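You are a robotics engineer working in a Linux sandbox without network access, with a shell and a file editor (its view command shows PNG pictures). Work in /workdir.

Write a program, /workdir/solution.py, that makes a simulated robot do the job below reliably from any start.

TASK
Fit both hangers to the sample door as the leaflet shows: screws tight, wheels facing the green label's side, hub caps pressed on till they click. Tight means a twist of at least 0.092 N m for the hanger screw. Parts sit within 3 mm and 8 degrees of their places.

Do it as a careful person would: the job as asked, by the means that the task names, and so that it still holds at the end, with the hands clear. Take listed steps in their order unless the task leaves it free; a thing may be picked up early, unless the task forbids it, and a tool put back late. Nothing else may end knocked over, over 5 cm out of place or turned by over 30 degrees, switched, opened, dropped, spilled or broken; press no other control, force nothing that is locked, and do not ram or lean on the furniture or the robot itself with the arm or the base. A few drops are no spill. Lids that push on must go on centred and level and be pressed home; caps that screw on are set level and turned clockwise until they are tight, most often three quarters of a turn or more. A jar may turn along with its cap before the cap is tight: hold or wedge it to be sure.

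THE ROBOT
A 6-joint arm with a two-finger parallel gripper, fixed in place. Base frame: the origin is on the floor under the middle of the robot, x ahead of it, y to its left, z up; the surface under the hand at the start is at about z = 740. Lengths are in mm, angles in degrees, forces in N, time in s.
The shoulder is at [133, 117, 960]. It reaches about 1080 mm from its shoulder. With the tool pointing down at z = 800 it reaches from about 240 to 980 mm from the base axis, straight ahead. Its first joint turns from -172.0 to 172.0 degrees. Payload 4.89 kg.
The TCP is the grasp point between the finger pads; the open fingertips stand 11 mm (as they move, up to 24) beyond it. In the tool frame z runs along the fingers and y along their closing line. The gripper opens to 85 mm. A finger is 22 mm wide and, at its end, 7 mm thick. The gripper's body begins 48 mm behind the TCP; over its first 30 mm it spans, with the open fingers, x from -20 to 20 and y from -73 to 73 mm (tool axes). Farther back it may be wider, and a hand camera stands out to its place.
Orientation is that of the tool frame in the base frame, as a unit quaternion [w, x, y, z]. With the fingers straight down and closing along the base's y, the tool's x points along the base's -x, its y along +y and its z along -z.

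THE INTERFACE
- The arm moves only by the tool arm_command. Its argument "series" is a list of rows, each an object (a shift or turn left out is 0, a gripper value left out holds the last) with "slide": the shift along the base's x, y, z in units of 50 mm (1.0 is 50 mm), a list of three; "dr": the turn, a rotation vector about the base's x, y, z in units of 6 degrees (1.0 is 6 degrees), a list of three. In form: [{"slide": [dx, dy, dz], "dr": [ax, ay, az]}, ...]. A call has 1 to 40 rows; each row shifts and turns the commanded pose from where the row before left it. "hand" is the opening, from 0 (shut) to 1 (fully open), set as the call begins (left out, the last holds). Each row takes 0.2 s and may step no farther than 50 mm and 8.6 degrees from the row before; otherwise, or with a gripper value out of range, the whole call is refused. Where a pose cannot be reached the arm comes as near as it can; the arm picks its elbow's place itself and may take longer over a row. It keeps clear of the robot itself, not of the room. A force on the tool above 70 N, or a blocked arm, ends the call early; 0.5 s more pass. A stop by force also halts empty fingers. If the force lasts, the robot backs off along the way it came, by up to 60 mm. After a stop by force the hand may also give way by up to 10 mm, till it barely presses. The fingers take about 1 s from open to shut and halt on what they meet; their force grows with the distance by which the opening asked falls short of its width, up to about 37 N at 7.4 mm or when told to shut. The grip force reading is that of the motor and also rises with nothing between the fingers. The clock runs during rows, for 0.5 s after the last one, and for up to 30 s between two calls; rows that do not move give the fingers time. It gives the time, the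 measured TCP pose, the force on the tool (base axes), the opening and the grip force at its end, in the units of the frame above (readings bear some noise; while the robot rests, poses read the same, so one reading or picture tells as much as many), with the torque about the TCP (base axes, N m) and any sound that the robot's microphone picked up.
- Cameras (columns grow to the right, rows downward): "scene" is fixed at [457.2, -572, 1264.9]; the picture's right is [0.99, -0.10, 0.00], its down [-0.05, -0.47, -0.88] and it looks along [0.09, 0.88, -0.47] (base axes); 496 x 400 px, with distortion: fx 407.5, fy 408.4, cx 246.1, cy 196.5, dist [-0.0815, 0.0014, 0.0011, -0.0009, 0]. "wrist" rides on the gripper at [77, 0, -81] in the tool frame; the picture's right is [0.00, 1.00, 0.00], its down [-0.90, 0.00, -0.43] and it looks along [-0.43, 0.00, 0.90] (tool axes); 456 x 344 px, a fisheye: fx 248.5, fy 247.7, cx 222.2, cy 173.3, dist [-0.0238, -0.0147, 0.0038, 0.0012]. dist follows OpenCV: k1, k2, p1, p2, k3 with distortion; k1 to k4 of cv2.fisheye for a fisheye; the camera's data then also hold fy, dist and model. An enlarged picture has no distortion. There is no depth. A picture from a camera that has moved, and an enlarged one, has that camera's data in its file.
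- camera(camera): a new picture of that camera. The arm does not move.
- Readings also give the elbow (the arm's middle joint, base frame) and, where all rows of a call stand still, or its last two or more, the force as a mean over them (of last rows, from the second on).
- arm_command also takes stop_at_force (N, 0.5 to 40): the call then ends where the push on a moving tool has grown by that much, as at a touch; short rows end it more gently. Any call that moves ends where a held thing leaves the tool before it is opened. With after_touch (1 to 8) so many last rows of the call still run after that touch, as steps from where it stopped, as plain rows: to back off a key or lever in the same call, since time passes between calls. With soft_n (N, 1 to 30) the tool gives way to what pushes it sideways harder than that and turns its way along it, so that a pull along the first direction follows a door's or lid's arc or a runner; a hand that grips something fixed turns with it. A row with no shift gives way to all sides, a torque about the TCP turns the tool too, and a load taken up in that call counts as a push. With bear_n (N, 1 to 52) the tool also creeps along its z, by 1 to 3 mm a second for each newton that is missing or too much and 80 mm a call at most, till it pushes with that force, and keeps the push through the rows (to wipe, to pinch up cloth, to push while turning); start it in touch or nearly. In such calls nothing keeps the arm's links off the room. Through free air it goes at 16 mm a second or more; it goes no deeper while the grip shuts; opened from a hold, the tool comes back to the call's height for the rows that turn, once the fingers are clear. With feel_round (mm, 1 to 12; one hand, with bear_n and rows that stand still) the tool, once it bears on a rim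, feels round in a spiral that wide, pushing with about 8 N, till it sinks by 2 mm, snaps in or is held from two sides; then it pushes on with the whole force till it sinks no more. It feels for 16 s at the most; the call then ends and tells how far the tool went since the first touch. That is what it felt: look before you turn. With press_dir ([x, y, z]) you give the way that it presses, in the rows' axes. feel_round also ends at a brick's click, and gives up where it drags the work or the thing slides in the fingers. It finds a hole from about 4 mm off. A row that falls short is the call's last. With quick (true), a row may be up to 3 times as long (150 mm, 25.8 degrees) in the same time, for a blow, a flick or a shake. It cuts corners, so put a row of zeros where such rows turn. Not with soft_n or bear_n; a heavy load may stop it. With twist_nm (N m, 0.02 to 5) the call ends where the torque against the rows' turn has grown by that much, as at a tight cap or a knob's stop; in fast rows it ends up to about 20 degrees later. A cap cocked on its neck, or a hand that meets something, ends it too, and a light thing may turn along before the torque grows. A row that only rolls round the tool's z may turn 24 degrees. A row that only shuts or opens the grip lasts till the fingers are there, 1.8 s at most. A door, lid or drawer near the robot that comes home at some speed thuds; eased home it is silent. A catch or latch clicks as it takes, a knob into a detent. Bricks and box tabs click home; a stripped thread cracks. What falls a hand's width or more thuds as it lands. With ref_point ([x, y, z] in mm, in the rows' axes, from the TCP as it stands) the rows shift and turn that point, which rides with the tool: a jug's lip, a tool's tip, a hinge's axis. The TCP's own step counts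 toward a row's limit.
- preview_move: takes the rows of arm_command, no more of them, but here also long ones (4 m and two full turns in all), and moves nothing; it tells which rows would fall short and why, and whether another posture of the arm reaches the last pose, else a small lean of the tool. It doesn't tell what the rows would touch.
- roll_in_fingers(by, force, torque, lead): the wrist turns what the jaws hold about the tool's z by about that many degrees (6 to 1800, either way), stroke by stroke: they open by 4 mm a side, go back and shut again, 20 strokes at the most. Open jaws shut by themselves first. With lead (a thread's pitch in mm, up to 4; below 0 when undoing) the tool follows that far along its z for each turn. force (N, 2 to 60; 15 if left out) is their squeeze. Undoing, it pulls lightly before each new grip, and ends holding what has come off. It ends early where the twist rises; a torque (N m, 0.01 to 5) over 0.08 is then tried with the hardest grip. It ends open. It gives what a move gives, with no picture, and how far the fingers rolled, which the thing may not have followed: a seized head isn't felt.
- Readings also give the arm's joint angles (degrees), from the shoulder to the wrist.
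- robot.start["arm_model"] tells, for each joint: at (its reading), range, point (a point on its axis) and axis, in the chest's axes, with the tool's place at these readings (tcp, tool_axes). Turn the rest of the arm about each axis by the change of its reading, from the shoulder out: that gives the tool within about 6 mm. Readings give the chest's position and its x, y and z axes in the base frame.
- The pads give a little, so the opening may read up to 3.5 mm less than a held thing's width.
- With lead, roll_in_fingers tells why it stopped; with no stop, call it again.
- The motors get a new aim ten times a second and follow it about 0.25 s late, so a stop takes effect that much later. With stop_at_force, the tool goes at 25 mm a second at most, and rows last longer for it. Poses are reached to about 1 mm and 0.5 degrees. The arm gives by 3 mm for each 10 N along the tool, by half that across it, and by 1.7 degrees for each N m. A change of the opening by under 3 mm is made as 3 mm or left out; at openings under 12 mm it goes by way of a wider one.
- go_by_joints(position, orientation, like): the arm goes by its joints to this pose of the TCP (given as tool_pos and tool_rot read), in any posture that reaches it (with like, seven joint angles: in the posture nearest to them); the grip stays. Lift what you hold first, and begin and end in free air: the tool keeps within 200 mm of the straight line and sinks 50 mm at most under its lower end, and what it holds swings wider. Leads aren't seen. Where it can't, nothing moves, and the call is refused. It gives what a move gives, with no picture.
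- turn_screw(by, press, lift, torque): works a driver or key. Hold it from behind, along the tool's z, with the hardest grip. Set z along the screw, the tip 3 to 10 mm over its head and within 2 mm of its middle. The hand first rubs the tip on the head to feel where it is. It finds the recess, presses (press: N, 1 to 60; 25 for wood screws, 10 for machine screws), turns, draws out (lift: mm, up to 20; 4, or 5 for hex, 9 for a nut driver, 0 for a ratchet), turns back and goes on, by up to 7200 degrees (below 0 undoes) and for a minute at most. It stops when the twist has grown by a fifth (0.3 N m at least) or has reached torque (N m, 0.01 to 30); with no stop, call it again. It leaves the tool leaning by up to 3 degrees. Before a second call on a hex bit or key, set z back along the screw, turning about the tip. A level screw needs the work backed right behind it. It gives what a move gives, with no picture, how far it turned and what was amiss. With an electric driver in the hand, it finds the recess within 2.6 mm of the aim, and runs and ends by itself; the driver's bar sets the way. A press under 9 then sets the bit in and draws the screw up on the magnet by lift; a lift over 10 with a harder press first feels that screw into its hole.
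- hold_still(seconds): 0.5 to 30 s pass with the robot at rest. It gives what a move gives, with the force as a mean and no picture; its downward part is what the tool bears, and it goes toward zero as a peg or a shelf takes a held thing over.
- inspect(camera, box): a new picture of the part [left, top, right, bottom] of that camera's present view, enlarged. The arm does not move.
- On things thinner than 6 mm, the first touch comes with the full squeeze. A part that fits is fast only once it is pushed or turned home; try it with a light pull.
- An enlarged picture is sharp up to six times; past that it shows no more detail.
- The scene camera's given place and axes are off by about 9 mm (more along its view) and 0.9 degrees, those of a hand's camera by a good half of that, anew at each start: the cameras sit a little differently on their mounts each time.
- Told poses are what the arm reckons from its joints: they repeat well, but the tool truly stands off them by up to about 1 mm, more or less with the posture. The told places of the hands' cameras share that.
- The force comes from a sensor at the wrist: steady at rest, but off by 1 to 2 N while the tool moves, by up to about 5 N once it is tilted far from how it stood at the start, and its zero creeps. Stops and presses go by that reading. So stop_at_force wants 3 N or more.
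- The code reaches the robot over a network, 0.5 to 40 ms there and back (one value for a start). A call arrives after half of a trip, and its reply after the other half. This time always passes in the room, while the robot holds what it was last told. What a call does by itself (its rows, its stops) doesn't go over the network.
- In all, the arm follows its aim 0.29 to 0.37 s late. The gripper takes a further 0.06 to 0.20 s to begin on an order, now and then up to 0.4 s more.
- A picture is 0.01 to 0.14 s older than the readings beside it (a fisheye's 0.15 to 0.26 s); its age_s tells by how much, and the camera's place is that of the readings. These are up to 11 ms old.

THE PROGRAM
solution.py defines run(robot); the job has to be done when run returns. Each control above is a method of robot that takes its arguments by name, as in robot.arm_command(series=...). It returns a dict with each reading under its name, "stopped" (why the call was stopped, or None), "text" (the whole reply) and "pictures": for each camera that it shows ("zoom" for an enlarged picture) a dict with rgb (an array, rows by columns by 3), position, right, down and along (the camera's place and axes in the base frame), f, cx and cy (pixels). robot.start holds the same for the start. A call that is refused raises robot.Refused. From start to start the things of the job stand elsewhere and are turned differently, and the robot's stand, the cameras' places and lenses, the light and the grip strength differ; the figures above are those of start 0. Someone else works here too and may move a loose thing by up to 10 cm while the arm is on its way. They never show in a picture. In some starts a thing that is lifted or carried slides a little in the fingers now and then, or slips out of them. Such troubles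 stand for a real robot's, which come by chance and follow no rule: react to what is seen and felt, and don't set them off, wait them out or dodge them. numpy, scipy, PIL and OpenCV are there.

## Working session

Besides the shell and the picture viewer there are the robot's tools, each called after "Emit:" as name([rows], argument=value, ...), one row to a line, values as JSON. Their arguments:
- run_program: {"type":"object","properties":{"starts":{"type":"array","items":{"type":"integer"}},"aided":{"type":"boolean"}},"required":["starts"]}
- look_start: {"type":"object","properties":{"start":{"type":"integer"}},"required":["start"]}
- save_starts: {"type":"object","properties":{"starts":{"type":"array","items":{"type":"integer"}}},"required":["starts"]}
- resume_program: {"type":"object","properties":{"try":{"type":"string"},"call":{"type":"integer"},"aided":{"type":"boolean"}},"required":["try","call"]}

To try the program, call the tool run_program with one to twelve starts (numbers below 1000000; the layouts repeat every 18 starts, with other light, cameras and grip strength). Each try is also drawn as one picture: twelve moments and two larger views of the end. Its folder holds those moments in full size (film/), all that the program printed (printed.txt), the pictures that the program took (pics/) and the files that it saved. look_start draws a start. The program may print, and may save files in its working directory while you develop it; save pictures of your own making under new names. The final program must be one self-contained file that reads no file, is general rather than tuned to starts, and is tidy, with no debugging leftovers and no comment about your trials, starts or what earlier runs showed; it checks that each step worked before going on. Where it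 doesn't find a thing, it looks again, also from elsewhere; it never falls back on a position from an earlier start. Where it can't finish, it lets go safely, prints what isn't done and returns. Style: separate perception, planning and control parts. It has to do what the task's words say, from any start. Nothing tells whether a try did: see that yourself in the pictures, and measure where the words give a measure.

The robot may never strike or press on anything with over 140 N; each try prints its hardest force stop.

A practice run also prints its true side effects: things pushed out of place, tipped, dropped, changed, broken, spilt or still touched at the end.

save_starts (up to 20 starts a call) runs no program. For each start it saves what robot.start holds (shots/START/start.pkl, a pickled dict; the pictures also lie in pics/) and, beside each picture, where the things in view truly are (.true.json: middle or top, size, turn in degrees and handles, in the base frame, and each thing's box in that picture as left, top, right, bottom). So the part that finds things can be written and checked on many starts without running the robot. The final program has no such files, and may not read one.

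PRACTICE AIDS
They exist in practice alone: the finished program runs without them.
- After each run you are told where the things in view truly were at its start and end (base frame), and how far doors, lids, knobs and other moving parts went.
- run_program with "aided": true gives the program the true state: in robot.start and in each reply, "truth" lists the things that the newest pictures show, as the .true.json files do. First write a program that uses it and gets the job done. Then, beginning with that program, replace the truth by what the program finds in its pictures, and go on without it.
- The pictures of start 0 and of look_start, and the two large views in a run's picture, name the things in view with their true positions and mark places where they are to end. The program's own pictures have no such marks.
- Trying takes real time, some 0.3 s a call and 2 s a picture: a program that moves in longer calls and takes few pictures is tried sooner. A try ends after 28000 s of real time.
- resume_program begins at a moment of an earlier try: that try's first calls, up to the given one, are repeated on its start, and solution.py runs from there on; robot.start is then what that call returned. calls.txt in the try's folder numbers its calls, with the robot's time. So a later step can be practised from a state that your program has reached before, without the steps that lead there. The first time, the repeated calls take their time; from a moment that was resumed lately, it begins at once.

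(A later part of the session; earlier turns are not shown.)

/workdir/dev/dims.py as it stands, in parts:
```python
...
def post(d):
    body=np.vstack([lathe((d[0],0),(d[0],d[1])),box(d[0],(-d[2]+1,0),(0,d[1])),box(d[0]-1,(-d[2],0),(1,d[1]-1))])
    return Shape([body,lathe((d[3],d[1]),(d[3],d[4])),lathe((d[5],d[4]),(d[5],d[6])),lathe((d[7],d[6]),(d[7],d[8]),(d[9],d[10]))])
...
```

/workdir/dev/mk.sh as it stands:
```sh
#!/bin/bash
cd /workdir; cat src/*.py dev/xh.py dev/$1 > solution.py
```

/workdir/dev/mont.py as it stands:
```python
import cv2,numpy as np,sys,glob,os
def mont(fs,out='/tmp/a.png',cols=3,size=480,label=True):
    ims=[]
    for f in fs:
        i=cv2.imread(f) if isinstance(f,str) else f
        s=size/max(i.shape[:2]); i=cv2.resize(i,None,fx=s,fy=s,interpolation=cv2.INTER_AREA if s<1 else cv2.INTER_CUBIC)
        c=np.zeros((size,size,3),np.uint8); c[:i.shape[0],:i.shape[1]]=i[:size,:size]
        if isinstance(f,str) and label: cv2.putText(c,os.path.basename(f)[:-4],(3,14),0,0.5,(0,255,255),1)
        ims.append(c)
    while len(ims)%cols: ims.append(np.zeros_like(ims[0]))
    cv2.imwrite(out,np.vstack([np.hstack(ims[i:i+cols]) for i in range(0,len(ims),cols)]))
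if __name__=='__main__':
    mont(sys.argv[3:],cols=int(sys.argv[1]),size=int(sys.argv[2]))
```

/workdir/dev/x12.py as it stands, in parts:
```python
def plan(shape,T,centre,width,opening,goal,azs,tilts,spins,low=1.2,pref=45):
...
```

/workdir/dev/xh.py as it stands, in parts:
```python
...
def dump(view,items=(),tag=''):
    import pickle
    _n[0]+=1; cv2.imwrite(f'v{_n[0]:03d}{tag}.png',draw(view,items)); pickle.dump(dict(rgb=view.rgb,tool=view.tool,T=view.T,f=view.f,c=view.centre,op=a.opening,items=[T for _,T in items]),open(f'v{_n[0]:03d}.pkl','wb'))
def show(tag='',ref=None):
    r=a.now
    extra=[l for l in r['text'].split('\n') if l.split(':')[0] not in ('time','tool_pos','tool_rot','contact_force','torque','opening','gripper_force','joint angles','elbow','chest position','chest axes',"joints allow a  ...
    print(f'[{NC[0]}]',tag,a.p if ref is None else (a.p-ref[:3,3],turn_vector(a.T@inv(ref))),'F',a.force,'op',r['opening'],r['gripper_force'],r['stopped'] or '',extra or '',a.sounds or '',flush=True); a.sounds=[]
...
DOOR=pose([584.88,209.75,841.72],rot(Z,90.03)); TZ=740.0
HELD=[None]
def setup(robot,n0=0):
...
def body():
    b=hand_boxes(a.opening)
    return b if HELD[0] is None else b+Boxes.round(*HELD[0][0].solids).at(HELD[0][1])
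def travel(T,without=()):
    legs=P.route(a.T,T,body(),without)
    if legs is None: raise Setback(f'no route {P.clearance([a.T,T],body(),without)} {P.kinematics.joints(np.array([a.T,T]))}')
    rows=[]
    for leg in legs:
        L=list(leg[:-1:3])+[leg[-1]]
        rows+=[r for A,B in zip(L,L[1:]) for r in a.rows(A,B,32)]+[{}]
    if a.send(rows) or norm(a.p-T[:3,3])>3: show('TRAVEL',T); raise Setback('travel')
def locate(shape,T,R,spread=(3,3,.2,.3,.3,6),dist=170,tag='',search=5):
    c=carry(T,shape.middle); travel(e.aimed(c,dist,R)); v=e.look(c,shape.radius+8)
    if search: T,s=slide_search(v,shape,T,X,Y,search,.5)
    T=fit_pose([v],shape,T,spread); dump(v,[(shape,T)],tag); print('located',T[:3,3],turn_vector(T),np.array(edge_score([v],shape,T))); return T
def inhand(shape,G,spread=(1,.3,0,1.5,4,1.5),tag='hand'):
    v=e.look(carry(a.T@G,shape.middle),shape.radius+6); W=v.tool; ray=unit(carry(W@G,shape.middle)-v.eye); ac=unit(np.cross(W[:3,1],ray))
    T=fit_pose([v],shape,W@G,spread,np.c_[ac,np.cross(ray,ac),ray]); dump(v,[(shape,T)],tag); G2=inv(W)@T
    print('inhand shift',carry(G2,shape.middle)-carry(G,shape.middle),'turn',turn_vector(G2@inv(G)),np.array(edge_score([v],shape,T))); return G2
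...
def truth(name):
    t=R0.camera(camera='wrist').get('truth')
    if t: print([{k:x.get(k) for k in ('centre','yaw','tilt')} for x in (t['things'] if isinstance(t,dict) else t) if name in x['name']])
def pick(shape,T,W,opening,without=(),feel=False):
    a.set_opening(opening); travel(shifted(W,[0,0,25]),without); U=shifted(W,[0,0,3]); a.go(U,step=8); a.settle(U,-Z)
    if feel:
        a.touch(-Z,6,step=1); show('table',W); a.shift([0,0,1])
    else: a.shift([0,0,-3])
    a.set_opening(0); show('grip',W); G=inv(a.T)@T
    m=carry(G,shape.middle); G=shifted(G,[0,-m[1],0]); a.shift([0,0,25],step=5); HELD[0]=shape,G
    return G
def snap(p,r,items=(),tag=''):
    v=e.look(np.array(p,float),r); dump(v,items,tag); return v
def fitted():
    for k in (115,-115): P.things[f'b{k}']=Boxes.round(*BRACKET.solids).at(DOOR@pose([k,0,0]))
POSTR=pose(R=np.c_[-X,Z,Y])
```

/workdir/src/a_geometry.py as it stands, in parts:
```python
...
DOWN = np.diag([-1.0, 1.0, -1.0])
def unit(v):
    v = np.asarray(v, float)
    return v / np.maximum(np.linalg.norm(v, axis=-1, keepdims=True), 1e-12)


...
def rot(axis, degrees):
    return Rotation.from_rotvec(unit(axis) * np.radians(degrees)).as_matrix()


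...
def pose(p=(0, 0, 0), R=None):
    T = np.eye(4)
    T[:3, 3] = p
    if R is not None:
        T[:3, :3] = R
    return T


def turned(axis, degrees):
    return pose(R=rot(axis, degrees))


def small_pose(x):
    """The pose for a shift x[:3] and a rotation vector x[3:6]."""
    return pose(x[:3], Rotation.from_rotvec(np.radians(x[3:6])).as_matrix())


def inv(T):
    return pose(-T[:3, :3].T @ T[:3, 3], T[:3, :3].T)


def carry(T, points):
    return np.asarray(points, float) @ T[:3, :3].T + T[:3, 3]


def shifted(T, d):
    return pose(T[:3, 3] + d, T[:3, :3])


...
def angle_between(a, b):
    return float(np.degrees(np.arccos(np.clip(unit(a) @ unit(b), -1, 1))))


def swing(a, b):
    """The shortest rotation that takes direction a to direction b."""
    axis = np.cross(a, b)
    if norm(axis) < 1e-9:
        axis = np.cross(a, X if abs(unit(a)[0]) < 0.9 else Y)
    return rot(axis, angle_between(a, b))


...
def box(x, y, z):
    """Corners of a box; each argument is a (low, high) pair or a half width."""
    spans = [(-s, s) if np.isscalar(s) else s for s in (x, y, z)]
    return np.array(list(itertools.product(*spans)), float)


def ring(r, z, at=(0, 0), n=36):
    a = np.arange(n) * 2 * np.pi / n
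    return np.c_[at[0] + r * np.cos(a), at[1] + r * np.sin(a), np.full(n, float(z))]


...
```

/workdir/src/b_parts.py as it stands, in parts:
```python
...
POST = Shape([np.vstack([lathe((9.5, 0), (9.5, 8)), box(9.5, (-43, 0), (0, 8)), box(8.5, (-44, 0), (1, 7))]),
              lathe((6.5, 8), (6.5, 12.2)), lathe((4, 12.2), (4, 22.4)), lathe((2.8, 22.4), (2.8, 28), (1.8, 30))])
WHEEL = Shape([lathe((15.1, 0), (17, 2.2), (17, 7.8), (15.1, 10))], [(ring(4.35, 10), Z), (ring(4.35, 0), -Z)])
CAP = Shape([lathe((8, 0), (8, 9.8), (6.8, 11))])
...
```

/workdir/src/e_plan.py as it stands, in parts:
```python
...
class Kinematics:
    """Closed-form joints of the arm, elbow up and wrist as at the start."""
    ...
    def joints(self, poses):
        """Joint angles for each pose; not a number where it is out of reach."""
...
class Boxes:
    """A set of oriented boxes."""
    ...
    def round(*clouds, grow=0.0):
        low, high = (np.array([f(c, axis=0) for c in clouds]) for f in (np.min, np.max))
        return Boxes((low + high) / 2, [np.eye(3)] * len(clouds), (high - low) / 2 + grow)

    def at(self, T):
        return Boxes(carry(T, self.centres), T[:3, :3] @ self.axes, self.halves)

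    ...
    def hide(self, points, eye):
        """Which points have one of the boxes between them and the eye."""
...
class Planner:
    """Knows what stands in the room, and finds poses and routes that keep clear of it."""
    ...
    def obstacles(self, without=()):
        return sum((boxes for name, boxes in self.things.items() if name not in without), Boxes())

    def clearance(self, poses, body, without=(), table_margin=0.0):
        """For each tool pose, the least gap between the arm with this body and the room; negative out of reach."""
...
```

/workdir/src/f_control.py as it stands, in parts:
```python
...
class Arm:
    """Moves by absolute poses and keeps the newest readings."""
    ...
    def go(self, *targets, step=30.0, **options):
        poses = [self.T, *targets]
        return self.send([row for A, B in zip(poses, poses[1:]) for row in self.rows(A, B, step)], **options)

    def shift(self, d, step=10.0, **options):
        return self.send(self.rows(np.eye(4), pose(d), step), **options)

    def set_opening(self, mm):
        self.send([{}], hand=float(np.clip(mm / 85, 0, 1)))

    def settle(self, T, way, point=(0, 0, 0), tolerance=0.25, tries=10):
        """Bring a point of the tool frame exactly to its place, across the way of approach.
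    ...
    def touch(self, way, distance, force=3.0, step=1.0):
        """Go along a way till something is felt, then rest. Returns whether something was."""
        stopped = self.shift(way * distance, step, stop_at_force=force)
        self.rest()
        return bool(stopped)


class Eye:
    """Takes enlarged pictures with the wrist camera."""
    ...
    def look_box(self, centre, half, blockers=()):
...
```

Emit:
resume_program(try="runs/029_start2", call=316, aided=true)

```text
start 2: the program crashed; ended at 577 s after 70 calls; force stops 0; side effects: none; picture: runs/030_start2/film.png
truly, at the start (base frame, mm): hanger bracket middle [555.0, 429.0, 753.0], turned 4.0 degrees; axle post middle [670.0, 418.0, 755.0], turned 43.0 degrees; nylon wheel middle [405.0, -31.0, 745.0], turned 131.0 degrees; hanger bracket middle [620.0, 513.0, 753.0], turned -60.0 degrees; axle post middle [509.0, 154.0, 755.0], turned 47.0 degrees; hanger screw middle [384.0, 55.0, 743.0], turned 45.0 degrees; hanger screw middle [409.0, 87.0, 743.0], turned 139.0 degrees; hub cap middle [513.0, 31.0, 745.0], turned -68.0 degrees; hanger screw middle [449.0, 111.0, 744.0], turned -75.0 degrees; hub cap middle [376.0, 253.0, 745.0], turned -39.0 degrees; electric cross screwdriver middle [749.0, -76.0, 899.0], turned -105.0 degrees; screw block middle [520.0, -60.0, 750.0], turned -90.0 degrees; way bar (green end pushed in: it drives in; red: o middle [744.0, -74.0, 848.0], slid to 5.0 (shut -5.0, open 5.0); rubber door stop middle [535.0, -260.0, 750.0], turned -90.0 degrees; tool block middle [750.0, -76.0, 775.0], turned -105.0 degrees; pull handle middle [660.0, -260.0, 750.0], turned -2.0 degrees
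truly, at the end (base frame, mm): hanger bracket middle [585.0, 95.0, 855.0], turned -90.0 degrees; axle post middle [574.0, 325.0, 872.0], turned -90.0 degrees; nylon wheel middle [570.0, 95.0, 888.0], turned 88.0 degrees; hanger bracket middle [585.0, 325.0, 855.0], turned -90.0 degrees; axle post middle [574.0, 95.0, 871.0], turned -90.0 degrees; hanger screw middle [585.0, 123.0, 839.0], turned -106.0 degrees; hanger screw middle [585.0, 297.0, 839.0], turned -111.0 degrees; hub cap middle [513.0, 31.0, 745.0], turned -68.0 degrees; hanger screw middle [585.0, 353.0, 839.0], turned 86.0 degrees; hub cap middle [376.0, 253.0, 745.0], turned -39.0 degrees; screw block middle [520.0, -60.0, 750.0], turned -90.0 degrees; electric cross screwdriver middle [748.0, -76.0, 899.0], turned -105.0 degrees; way bar (green end pushed in: it drives in; red: o middle [744.0, -75.0, 848.0], slid to 5.0 (shut -5.0, open 5.0); electric cross screwdriver shaft middle [749.0, -76.0, 795.0], turned to -6798.6 degrees (shut 0.0, open 360.0); tool block middle [749.0, -76.0, 775.0], turned -105.0 degrees; rubber door stop middle [535.0, -260.0, 750.0], turned -90.0 degrees
truly, parts that move: way bar (green end pushed in: it drives in; red: o slides from -5 (shut) to 5 (open) mm: 5 at the start, 5 to 5 on the way, 5 at the end; electric cross screwdriver shaft turns from 0 (shut) to 360 (open) degrees: -6772.9 at the start, -6798.6 to -6772.9 on the way, -6798.6 at the end
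.3 , -0.22]), array([-0.14, -0.36,  0.07])) F [ 0.17 -0.7   4.24] op 18.8 32.9  ['stops so far: 3, the hardest at 78 N'] 
[0.08, -0.05, -0.03]
[{'centre': [574.0, 325.0, 872.0], 'yaw': -90.0, 'tilt': 90}, {'centre': [574.0, 95.0, 872.0], 'yaw': -90.0, 'tilt': 90}]
[349] done [529.7  94.5 925.3] F [ 0.49 -1.11 -1.75] op 30.0 0.2  ['stops so far: 3, the hardest at 78 N'] 
located [404.49 -31.16 740.  ] [0. 0. 0.] [  0.72 271.86]
30 False 7.6 7.5 34 8; 30 True 7.6 -99.0 30 -1; 38 False 7.4 7.5 40 11; 38 True 7.4 -99.0 31 0; 45 False 7.3 7.5 45 14; 45 True 7.3 -99.0 29 0; 
[364] grip (array([0.17, 0.13, 0.57]), array([-0.09,  0.16,  0.21])) F [-1.34 -1.11  0.14] op 34.0 32.9  ['stops so far: 3, the hardest at 78 N'] 
inhand shift [-0.01  0.06 -0.01] turn [-0.15  3.27  0.01] [  0.73 223.19]
inhand shift [0.06 0.02 0.05] turn [0.03 3.11 0.13] [  0.57 223.22]
[373] settled (array([ 0.26, -0.29,  0.09]), array([0.05, 0.28, 0.15])) F [ 1.  -1.2 -1.2] op 34.0 33.0  ['stops so far: 3, the hardest at 78 N'] 
[377] in (array([-7.34,  0.2 , -0.41]), array([0.05, 0.43, 0.15])) F [ 0.4  -0.76 -0.98] op 34.0 32.1  ['stops so far: 3, the hardest at 78 N'] 
[0.0, -0.07, -0.01]
[379] in (array([ 0.86,  0.1 , -0.41]), array([0.05, 0.43, 0.15])) F [-1.02 -1.3  -0.6 ] op 34.0 32.8  ['stops so far: 3, the hardest at 78 N'] 
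[0.1, -0.1, 0.11]
[{'centre': [570.0, 95.0, 888.0], 'yaw': 88.0, 'tilt': 91}]
[385] done [523.5  95.2 916.7] F [ 0.72 -0.82 -1.22] op 45.5 0.2  ['stops so far: 3, the hardest at 78 N'] 
Traceback (most recent call last):
  File "solution.py", line 873, in run
    T=locate(WHEEL,pose([*p,TZ]),DOWN if p[0]<600 else rot(Z,90)@DOWN,(3,3,0,0,0,0),200)
  File "solution.py", line 803, in locate
    c=carry(T,shape.middle); travel(e.aimed(c,dist,R)); v=e.look(c,shape.radius+8)
                             ~~~~~~^^^^^^^^^^^^^^^^^^^
  File "solution.py", line 796, in travel
    if legs is None: raise Setback(f'no route {P.clearance([a.T,T],body(),without)} {P.kinematics.joints(np.array([a.T,T]))}')
                     ^^^^^^^^^^^^^^^^^^^^^^^^^^^^^^^^^^^^^^^^^^^^^^^^^^^^^^^^^^^^^^^^^^^^^^^^^^^^^^^^^^^^^^^^^^^^^^^^^^^^^^^^^
<run_path>.Setback: no route [ 19.29 -10.43] [[ -7.87  14.54 152.32 218.08  84.31  -4.76]
 [  8.92  27.02 102.18 129.2   90.   -81.08]]
```

```bash
cd /workdir; head -12 runs/030_start2/printed.txt; python3 dev/mont.py 4 480 runs/030_start2/v*.png
```

```text
[316] start [530.9 324.5 921.3] F [ 0.8 -0.9 -1.5] op 30.0 0.1  ['taken'] 
38 False 6.7 2.8 24 13; 38 True 6.7 -99.0 24 0; 45 False 6.7 4.7 24 15; 45 True 6.7 -99.0 24 0; 52 False 6.6 6.5 25 19; 52 True -5.4 -99.0 25 0; 
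[325] grip (array([-0.36,  0.15,  0.41]), array([ 0.16, -0.1 ,  0.07])) F [ 0.47 -0.88  1.54] op 18.8 32.5  ['stops so far: 3, the hardest at 78 N'] 
inhand shift [-0.18 -0.1  -0.12] turn [ 0.17  0.67 -0.43] [  0.67 220.71]
[340] settled (array([0.26, 0.3 , 0.18]), array([ 0.17, -0.15,  0.2 ])) F [ 0.9 -0.8 -1.4] op 18.8 33.1  ['stops so far: 3, the hardest at 78 N'] 
[342] in (array([-0.14,  0.3 , -0.12]), array([-0.19, -0.15,  0.18])) F [ 0.38 -0.57 -0.37] op 18.8 32.3  ['stops so far: 3, the hardest at 78 N'] 
[0.07, -0.04, -0.01]
[344] in (array([-0.34,  0.3 , -0.22]), array([-0.14, -0.36,  0.07])) F [ 0.17 -0.7   4.24] op 18.8 32.9  ['stops so far: 3, the hardest at 78 N'] 
[0.08, -0.05, -0.03]
[{'centre': [574.0, 325.0, 872.0], 'yaw': -90.0, 'tilt': 90}, {'centre': [574.0, 95.0, 872.0], 'yaw': -90.0, 'tilt': 90}]
[349] done [529.7  94.5 925.3] F [ 0.49 -1.11 -1.75] op 30.0 0.2  ['stops so far: 3, the hardest at 78 N'] 
located [404.49 -31.16 740.  ] [0. 0. 0.] [  0.72 271.86]
```

View /tmp/a.png

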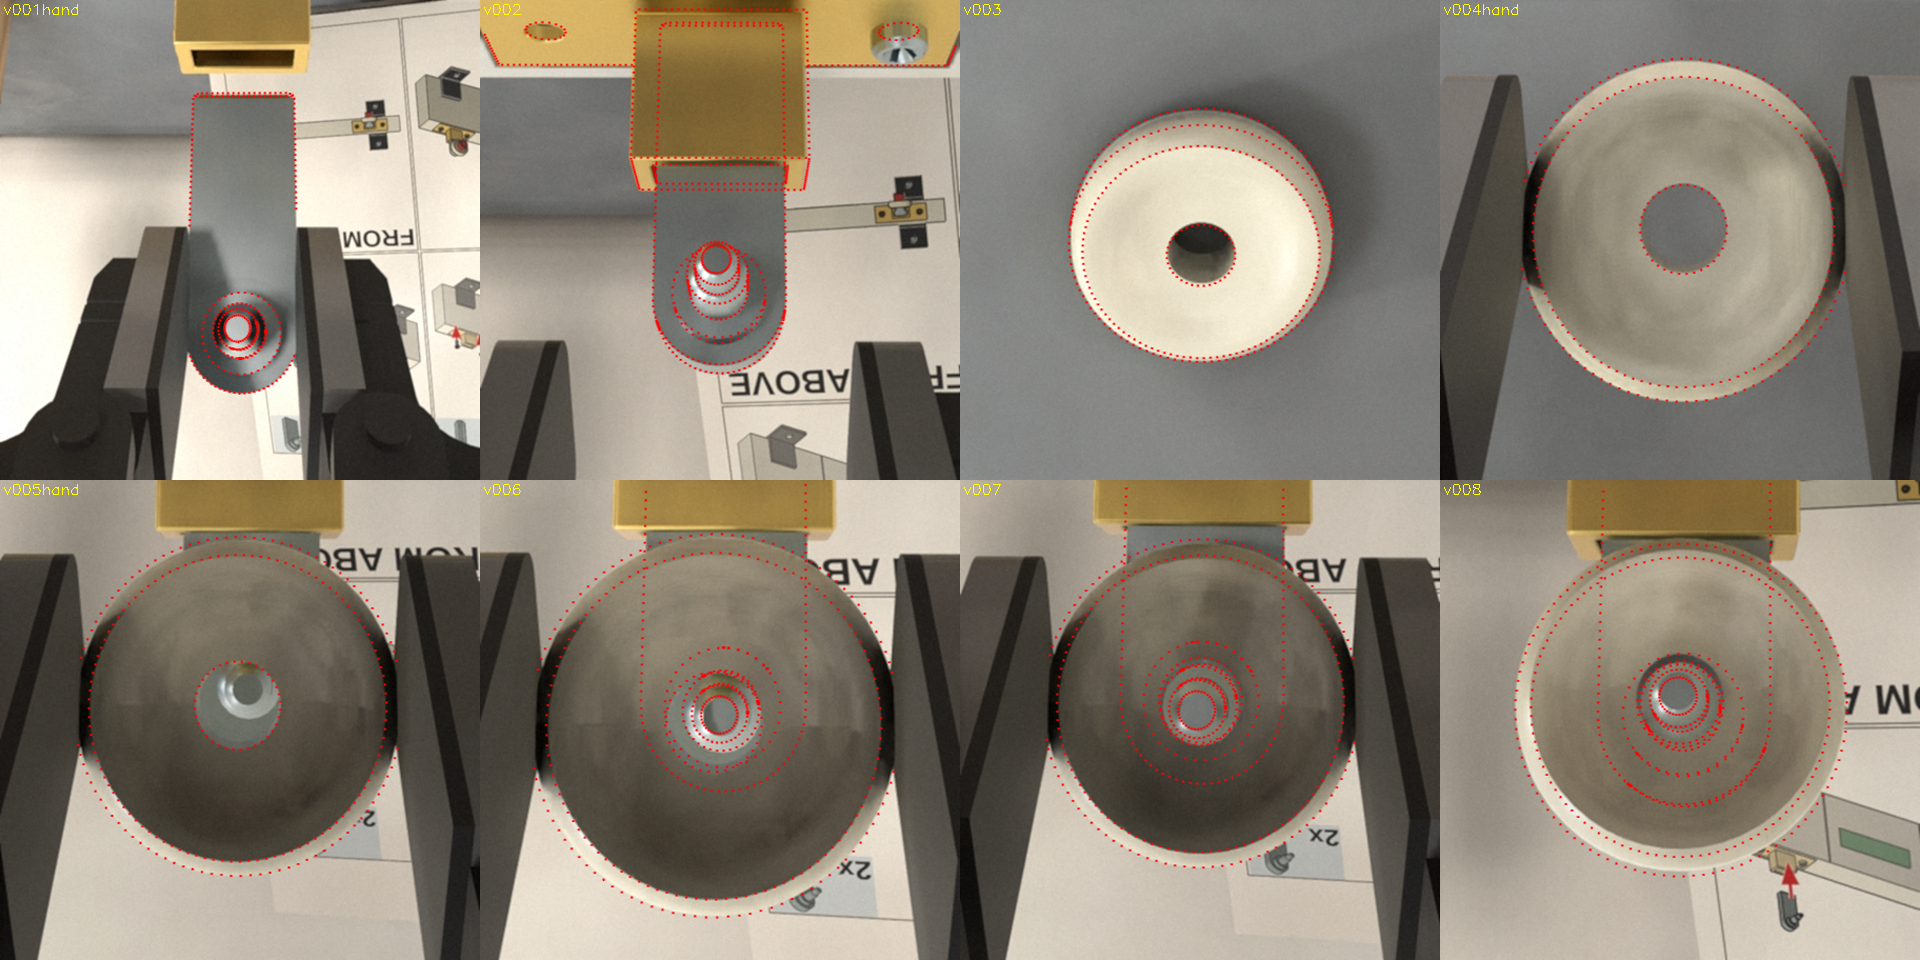

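```bash
cd /workdir
sed -n '1,/print(); return best/p' dev/x12.py >> dev/xh.py
cat > dev/x13.py <<'E'
def run(robot):
    setup(robot,385); fitted(); show('start'); del P.things['p1']
    for k in (115,-115): P.things[f'p{k}']=Boxes.round(*POST.solids).at(DOOR@pose([k,-4,47])@POSTR)
    del P.things['p2']
    IN=-DOOR[:3,1]; k=-115; post=DOOR@pose([k,-4,47])@POSTR
    P.things[f'w{k}']=Boxes.round(*WHEEL.solids).at(post@pose([0,0,12.3]))
    for p in ([513,31],):
        a.set_opening(26)
        T=locate(CAP,pose([*p,TZ]),DOWN,(3,3,0,0,0,0),200)
        goal=post@pose([0,0,22.5])
        W,T=plan(CAP,T,carry(T,[0,0,6]),16,26,goal,range(0,360,15),(30,38,45),0,low=2,pref=38)
        G=pick(CAP,T,W,26); inhand(CAP,G,(.5,.3,0,1,4,1))
        W=goal@inv(G); travel(shifted(W,-IN*(8+25))); snap(goal[:3,3],25,[(CAP,a.T@G),(POST,post)])
        U=shifted(W,-IN*(8+3)); a.go(U); a.settle(U,IN,G[:3,3]); show('settled',U); snap(goal[:3,3],25,[(CAP,a.T@G),(POST,post)])
        for f in (3,3,5,8,12,16,20):
            a.touch(IN,(W[:3,3]-a.p)@IN+3,force=f); show(f'in {f}',W); print(a.now['torque']); snap(goal[:3,3],25,[(CAP,a.T@G)]); truth('cap')
        a.set_opening(26); HELD[0]=None; a.shift(-a.T[:3,2]*35,step=8); snap(goal[:3,3],25,[(CAP,goal),(POST,post)]); truth('cap'); truth('wheel'); show('done')
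E
dev/mk.sh x13.py
```

```text
(no output)
```

Emit:
resume_program(try="runs/030_start2", call=385, aided=true)

```text
start 2: the program ran to its end; ended at 628 s after 56 calls; force stops 0; side effects: none; picture: runs/031_start2/film.png
truly, at the start (base frame, mm): hanger bracket middle [555.0, 429.0, 753.0], turned 4.0 degrees; axle post middle [670.0, 418.0, 755.0], turned 43.0 degrees; nylon wheel middle [405.0, -31.0, 745.0], turned 131.0 degrees; hanger bracket middle [620.0, 513.0, 753.0], turned -60.0 degrees; axle post middle [509.0, 154.0, 755.0], turned 47.0 degrees; hanger screw middle [384.0, 55.0, 743.0], turned 45.0 degrees; hanger screw middle [409.0, 87.0, 743.0], turned 139.0 degrees; hub cap middle [513.0, 31.0, 745.0], turned -68.0 degrees; hanger screw middle [449.0, 111.0, 744.0], turned -75.0 degrees; hub cap middle [376.0, 253.0, 745.0], turned -39.0 degrees; electric cross screwdriver middle [749.0, -76.0, 899.0], turned -105.0 degrees; screw block middle [520.0, -60.0, 750.0], turned -90.0 degrees; way bar (green end pushed in: it drives in; red: o middle [744.0, -74.0, 848.0], slid to 5.0 (shut -5.0, open 5.0); rubber door stop middle [535.0, -260.0, 750.0], turned -90.0 degrees; tool block middle [750.0, -76.0, 775.0], turned -105.0 degrees; pull handle middle [660.0, -260.0, 750.0], turned -2.0 degrees
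truly, at the end (base frame, mm): hanger bracket middle [585.0, 95.0, 855.0], turned -90.0 degrees; axle post middle [574.0, 325.0, 872.0], turned -90.0 degrees; nylon wheel middle [571.0, 95.0, 888.0], turned 88.0 degrees; hanger bracket middle [585.0, 325.0, 855.0], turned -90.0 degrees; axle post middle [574.0, 95.0, 871.0], turned -90.0 degrees; hanger screw middle [585.0, 123.0, 839.0], turned -106.0 degrees; hanger screw middle [585.0, 297.0, 839.0], turned -111.0 degrees; hub cap middle [560.0, 95.0, 888.0], turned 94.0 degrees; hanger screw middle [585.0, 353.0, 839.0], turned 86.0 degrees; hub cap middle [376.0, 253.0, 745.0], turned -39.0 degrees; screw block middle [520.0, -60.0, 750.0], turned -90.0 degrees; electric cross screwdriver middle [748.0, -76.0, 899.0], turned -105.0 degrees; way bar (green end pushed in: it drives in; red: o middle [744.0, -75.0, 848.0], slid to 5.0 (shut -5.0, open 5.0); electric cross screwdriver shaft middle [749.0, -76.0, 795.0], turned to -6798.6 degrees (shut 0.0, open 360.0); tool block middle [749.0, -76.0, 775.0], turned -105.0 degrees; rubber door stop middle [535.0, -260.0, 750.0], turned -90.0 degrees
truly, parts that move: way bar (green end pushed in: it drives in; red: o slides from -5 (shut) to 5 (open) mm: 5 at the start, 5 to 5 on the way, 5 at the end; electric cross screwdriver shaft turns from 0 (shut) to 360 (open) degrees: -6798.6 at the start, -6798.6 to -6798.6 on the way, -6798.6 at the end; fittings box lid flap turns from 90 (shut) to 0 (open) degrees: 0 at the start, 0 to 0 on the way, 0 at the end
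 [ 0.84 86.24]
[405] settled (array([ 0.06, -0.12,  0.12]), array([-0.07,  0.08,  0.25])) F [ 0.3 -0.6 -1.8] op 15.8 32.6  ['stops so far: 3, the hardest at 78 N'] 
[409] in 3 (array([-1.24, -0.13,  0.62]), array([-0.07,  0.08,  0.25])) F [-0.24 -0.84 -1.33] op 15.8 32.4  ['stops so far: 3, the hardest at 78 N'] 
[0.05, -0.13, 0.02]
[{'centre': [560.0, 94.0, 889.0], 'yaw': 90.0, 'tilt': 90}, {'centre': [376.0, 253.0, 745.0], 'yaw': -39.0, 'tilt': 0}]
[413] in 3 (array([-1.04, -0.13,  0.82]), array([-0.07,  0.08,  0.25])) F [-0.6  -0.99 -1.23] op 15.8 33.1  ['stops so far: 3, the hardest at 78 N'] 
[0.06, -0.16, 0.02]
[{'centre': [560.0, 95.0, 889.0], 'yaw': 90.0, 'tilt': 90}, {'centre': [376.0, 253.0, 745.0], 'yaw': -39.0, 'tilt': 0}]
[417] in 5 (array([-1.24, -0.03,  0.42]), array([-0.07,  0.08,  0.25])) F [-0.52 -0.83 -0.79] op 15.8 32.8  ['stops so far: 3, the hardest at 78 N'] 
[-0.01, -0.1, -0.04]
[{'centre': [560.0, 95.0, 889.0], 'yaw': 90.0, 'tilt': 90}, {'centre': [376.0, 253.0, 745.0], 'yaw': -39.0, 'tilt': 0}]
[421] in 8 (array([-0.84,  0.07,  0.92]), array([-0.07,  0.08,  0.25])) F [-2.16 -1.28  0.39] op 15.8 32.9  ['stops so far: 3, the hardest at 78 N'] 
[0.03, -0.07, 0.0]
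[{'centre': [560.0, 95.0, 889.0], 'yaw': 90.0, 'tilt': 90}, {'centre': [376.0, 253.0, 745.0], 'yaw': -39.0, 'tilt': 0}]
[425] in 12 (array([ 0.16, -0.33,  1.92]), array([-0.07,  0.23,  0.25])) F [-9.83 -1.37  2.36] op 15.8 32.0  ['stops so far: 3, the hardest at 78 N'] 
[0.06, 0.01, 0.06]
[{'centre': [561.0, 95.0, 890.0], 'yaw': 89.0, 'tilt': 90}, {'centre': [376.0, 253.0, 745.0], 'yaw': -39.0, 'tilt': 0}]
[429] in 16 (array([1.16, 0.07, 1.92]), array([-0.07,  0.23,  0.25])) F [-18.05  -2.12   4.23] op 15.8 32.5  ['stops so far: 3, the hardest at 78 N'] 
[0.05, -0.01, 0.04]
[{'centre': [562.0, 95.0, 890.0], 'yaw': 89.0, 'tilt': 90}, {'centre': [376.0, 253.0, 745.0], 'yaw': -39.0, 'tilt': 0}]
[433] in 20 (array([2.06, 0.27, 1.82]), array([-0.07,  0.23,  0.25])) F [-18.97  -0.95   4.19] op 15.8 32.3  ['stops so far: 3, the hardest at 78 N'] ['heard: snap']
[0.01, 0.04, -0.03]
[{'centre': [563.0, 95.0, 890.0], 'yaw': 89.0, 'tilt': 90}, {'centre': [376.0, 253.0, 745.0], 'yaw': -39.0, 'tilt': 0}]
[{'centre': [560.0, 95.0, 888.0], 'yaw': 94.0, 'tilt': 91}, {'centre': [376.0, 253.0, 745.0], 'yaw': -39.0, 'tilt': 0}]
[{'centre': [571.0, 95.0, 888.0], 'yaw': 88.0, 'tilt': 91}]
[441] done [519.4  94.2 917.6] F [ 1.13 -0.5  -1.23] op 25.7 0.0  ['stops so far: 3, the hardest at 78 N']
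```

```bash
cd /workdir; head -6 runs/031_start2/printed.txt; python3 dev/mont.py 4 480 runs/031_start2/v*.png
```

```text
[385] start [523.9  95.2 916.7] F [ 0.8 -0.9 -1.3] op 45.5 0.1  ['taken'] 
located [513.32  30.56 740.  ] [0. 0. 0.] [  0.75 119.62]
30 False 7.4 2.2 25 6; 30 True 7.4 -99.0 25 -1; 38 False 7.3 2.2 32 9; 38 True 5.0 -99.0 32 0; 45 False 7.3 2.2 34 12; 45 True 6.0 -99.0 17 0; 
[397] grip (array([0.28, 0.14, 0.2 ]), array([-0.03,  0.03, -0.08])) F [ 0.17 -0.29 -1.07] op 15.8 32.1  ['stops so far: 3, the hardest at 78 N'] 
inhand shift [0.21 0.04 0.18] turn [ 0.04 -1.29 -0.01] [ 0.84 86.24]
[405] settled (array([ 0.06, -0.12,  0.12]), array([-0.07,  0.08,  0.25])) F [ 0.3 -0.6 -1.8] op 15.8 32.6  ['stops so far: 3, the hardest at 78 N'] 
```

View /tmp/a.png

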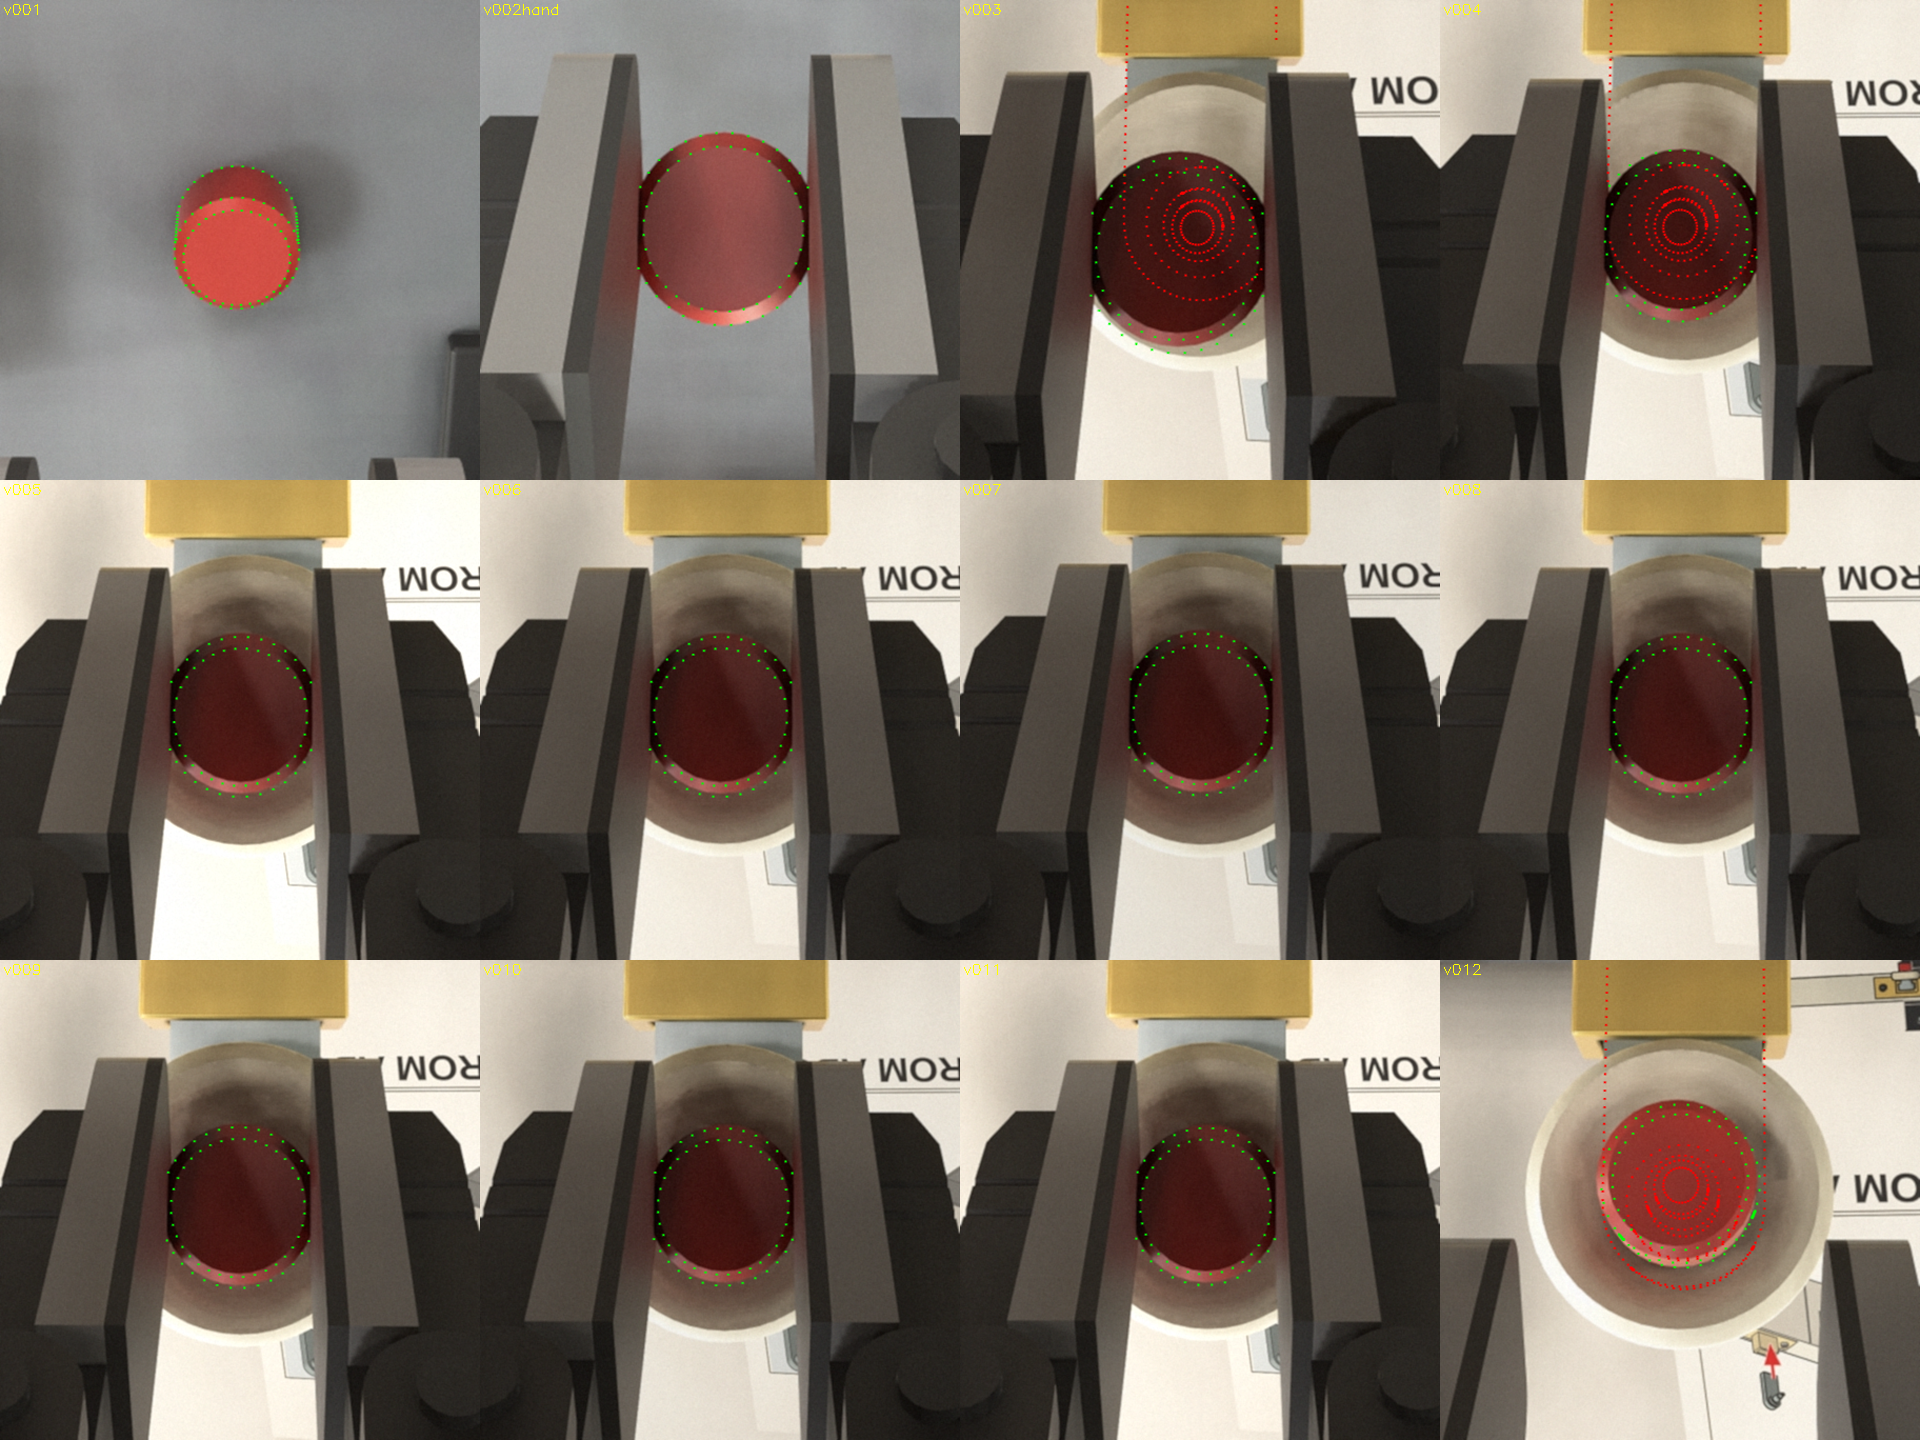

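View /workdir/runs/031_start2/film.png

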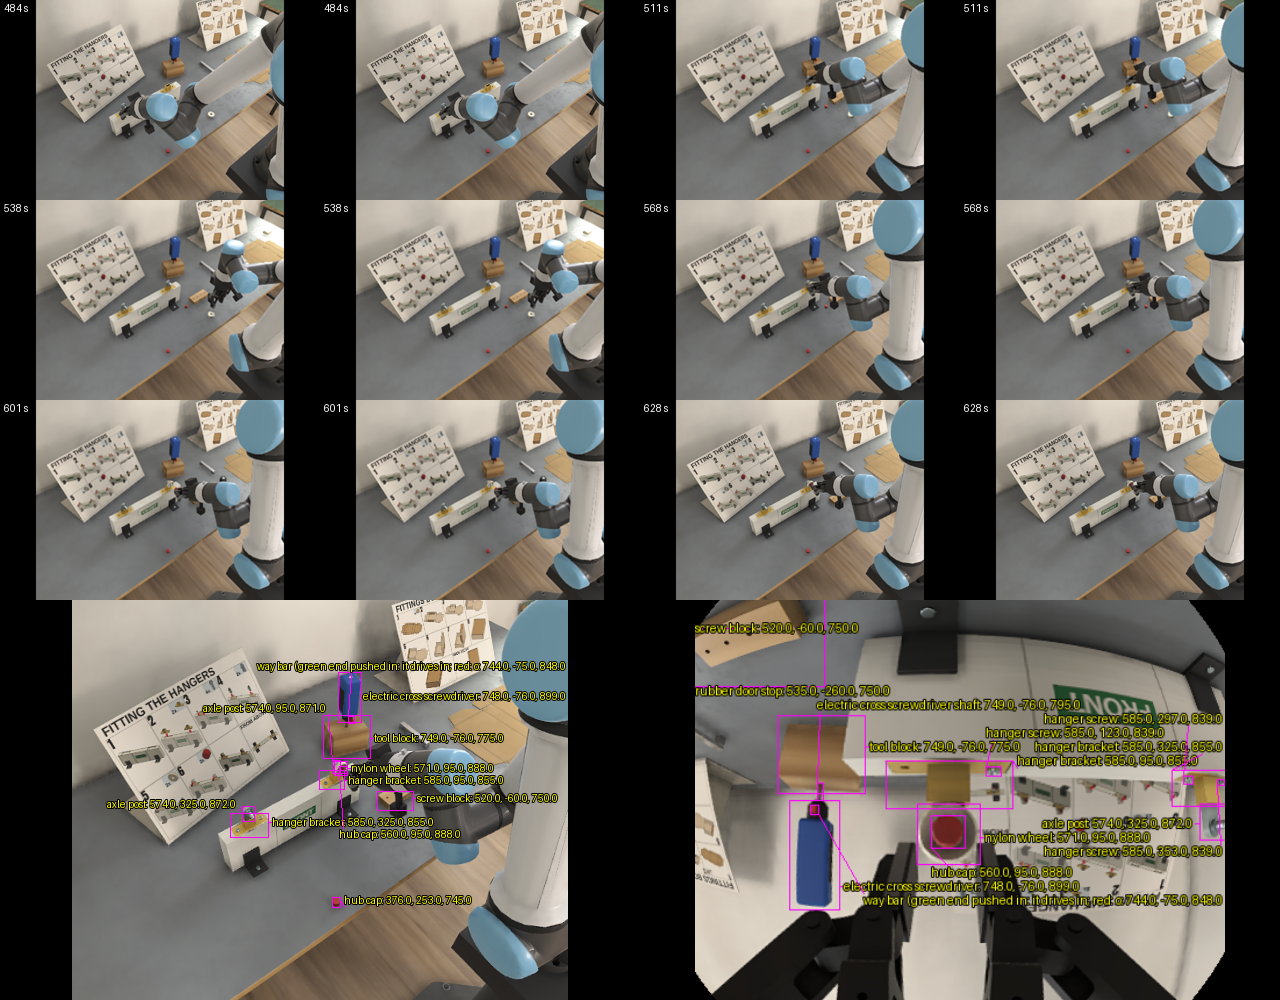

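```bash
cd /workdir
python3 - <<'E'
import re
p='src/e_plan.py'; s=open(p).read()
s+='''
    def viewpoints(self, point, radius, distance, mount, body, now, wish=Z, without=(), margin=18.0):
        """Tool poses with a free view of a ball, the best first. wish: the direction to look from."""
        sides = [Z] + [rot(Z, a) @ rot(Y, t) @ Z for t in (12, 24, 36, 48, 60, 75) for a in range(0, 360, 30 if t < 30 else 20)]
        sides = np.array([unit(wish)] + sides)
        rim = point + np.vstack([ring(radius, 0, n=6), [0, 0, 0]])
        cameras, costs = [], []
        for side in sides:
            for farther in (1.0, 1.25, 1.55, 1.9):
                eye = point + distance * farther * side
                hidden = self.obstacles(without).hide(rim, eye)
                cameras += [pose(eye, swing(Z, side) @ DOWN)] * bool(not hidden[-1])
                costs += [angle_between(side, wish) / 14 + 4 * (farther - 1) + 0.8 * hidden.sum()] * bool(not hidden[-1])
        rolls = np.array([turned(Z, a) @ inv(mount) for a in range(0, 360, 20)])
        poses = (np.reshape(cameras, (-1, 1, 4, 4)) @ rolls).reshape(-1, 4, 4)
        q = self.kinematics.joints(poses)
        slack = self.kinematics.slack(q)
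        effort = np.nan_to_num(np.abs(q - self.kinematics.joints(now[None]))).max(1)
        costs = np.repeat(costs, len(rolls)) + effort / 130 + np.maximum(25 - slack, 0) / 10 + 2 * (1 + poses[:, 2, 2])
        order = [i for i in np.argsort(costs) if slack[i] > 6]
        for first in range(0, len(order), 200):
            batch = poses[order[first:first + 200]]
            yield from batch[self.clearance(batch, body) > margin]
'''
open(p,'w').write(s)
E
cat > dev/x14.py <<'E'
def run(robot):
    global a,e,P
    a=Arm(robot); e=Eye(a,robot.start); P=Planner(Kinematics(robot.start),TZ)
    P.things['unknown']=Boxes.round(box((200,1500),1500,(TZ,TZ+275)))
    a.go(pose([*a.p[:2],max(a.p[2],1110)],a.T[:3,:3]))
    for az in (20,-25):
        travel(turned(Z,az)@pose([420,0,1110],rot(Y,-25)@DOWN)); v=e.look_box(np.array([222,140]),172); dump(v)
    if 1:
        del P.things['unknown']; setup2()
        for c,r,d,w in (([0,17,-50],70,260,[-1,0,.7]),([125,30,-90],45,220,[-1,0,.6]),([125,30,-90],45,220,[-.2,0,1]),([125,-30,-90],45,220,[.4,.5,1]),([160,0,-70],70,250,[0,1,.8]),([0,-280,0],300,600,[-1,0,1]),([0,-280,0],300,500,[0,0,1]),([-700,-200,0],300,700,[-1,1,1]),([-500,0,-100],300,500,[0,0,1])):
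            c=carry(DOOR,c)
            T=next(P.viewpoints(c,1,d,e.mount,body(),a.T,np.array(w,float),('door','leaflet','driver'))); travel(T); snap(c,r)
def setup2():
    e.mount=pose([76.9,0,-81.4],e.told[:3,:3])@small_pose([3.28,-2.43,5.15,-0.63,-0.10,-0.21])
    P.things['door']=Boxes.round(box(180,17.5,(-102,3)),box((110,140),50,(-102,-60)),box((-140,-110),50,(-102,-60))).at(DOOR)
    P.things['driver']=Boxes.round(box(53,35,(0,70)),box(25,25,(70,226)),grow=3).at(pose([750,-76,TZ],rot(Z,-105)))
    P.things['leaflet']=Boxes.round(box(215,110,(0,280))).at(pose([864,293,TZ],rot(Z,-76)))
    P.things['walls']=Boxes.round(box(2000,(-900,-430),2000),box((540,900),2000,2000),box((-900,-500),(-500,0),(-102,200))).at(DOOR)
E
dev/mk.sh x14.py
```

```text
(no output)
```

Emit:
run_program(starts=[2])

```text
start 2: the program crashed; ended at 6 s after 4 calls; force stops 0; side effects: none; picture: runs/032_start2/film.png
truly, at the start (base frame, mm): hanger bracket middle [555.0, 429.0, 753.0], turned 4.0 degrees; axle post middle [670.0, 418.0, 755.0], turned 43.0 degrees; nylon wheel middle [405.0, -31.0, 745.0], turned 131.0 degrees; hanger bracket middle [620.0, 513.0, 753.0], turned -60.0 degrees; axle post middle [509.0, 154.0, 755.0], turned 47.0 degrees; hanger screw middle [384.0, 55.0, 743.0], turned 45.0 degrees; hanger screw middle [409.0, 87.0, 743.0], turned 139.0 degrees; hub cap middle [513.0, 31.0, 745.0], turned -68.0 degrees; hanger screw middle [449.0, 111.0, 744.0], turned -75.0 degrees; hub cap middle [376.0, 253.0, 745.0], turned -39.0 degrees; electric cross screwdriver middle [749.0, -76.0, 899.0], turned -105.0 degrees; screw block middle [520.0, -60.0, 750.0], turned -90.0 degrees; way bar (green end pushed in: it drives in;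 red: o middle [744.0, -74.0, 848.0], slid to 5.0 (shut -5.0, open 5.0); rubber door stop middle [535.0, -260.0, 750.0], turned -90.0 degrees; tool block middle [750.0, -76.0, 775.0], turned -105.0 degrees; pull handle middle [660.0, -260.0, 750.0], turned -2.0 degrees
truly, at the end (base frame, mm): hanger bracket middle [555.0, 429.0, 753.0], turned 4.0 degrees; axle post middle [670.0, 418.0, 755.0], turned 43.0 degrees; nylon wheel middle [405.0, -31.0, 745.0], turned 131.0 degrees; hanger bracket middle [620.0, 513.0, 753.0], turned -60.0 degrees; axle post middle [509.0, 154.0, 755.0], turned 47.0 degrees; hanger screw middle [384.0, 55.0, 743.0], turned 45.0 degrees; hanger screw middle [409.0, 87.0, 743.0], turned 139.0 degrees; hub cap middle [513.0, 31.0, 745.0], turned -68.0 degrees; hanger screw middle [449.0, 111.0, 744.0], turned -75.0 degrees; hub cap middle [376.0, 253.0, 745.0], turned -39.0 degrees; screw block middle [520.0, -60.0, 750.0], turned -90.0 degrees
truly, parts that move: way bar (green end pushed in: it drives in; red: o slides from -5 (shut) to 5 (open) mm: 5 at the start, 5 to 5 on the way, 5 at the end
Traceback (most recent call last):
  File "solution.py", line 882, in run
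    travel(turned(Z,az)@pose([420,0,1110],rot(Y,-25)@DOWN)); v=e.look_box(np.array([222,140]),172); dump(v)
    ~~~~~~^^^^^^^^^^^^^^^^^^^^^^^^^^^^^^^^^^^^^^^^^^^^^^^^^
  File "solution.py", line 819, in travel
    if legs is None: raise Setback(f'no route {P.clearance([a.T,T],body(),without)} {P.kinematics.joints(np.array([a.T,T]))}')
                     ^^^^^^^^^^^^^^^^^^^^^^^^^^^^^^^^^^^^^^^^^^^^^^^^^^^^^^^^^^^^^^^^^^^^^^^^^^^^^^^^^^^^^^^^^^^^^^^^^^^^^^^^^
<run_path>.Setback: no route [ 26.23 -86.18] [[ -6.29 -37.58 128.52 113.76  79.26 -24.06]
 [-60.88 -37.28 127.88 111.3   75.66 -33.25]]
```

```bash
cd /workdir; sed -i 's/box((200,1500),1500/box((330,1500),1500/' dev/x14.py; dev/mk.sh x14.py
```

```text
(no output)
```

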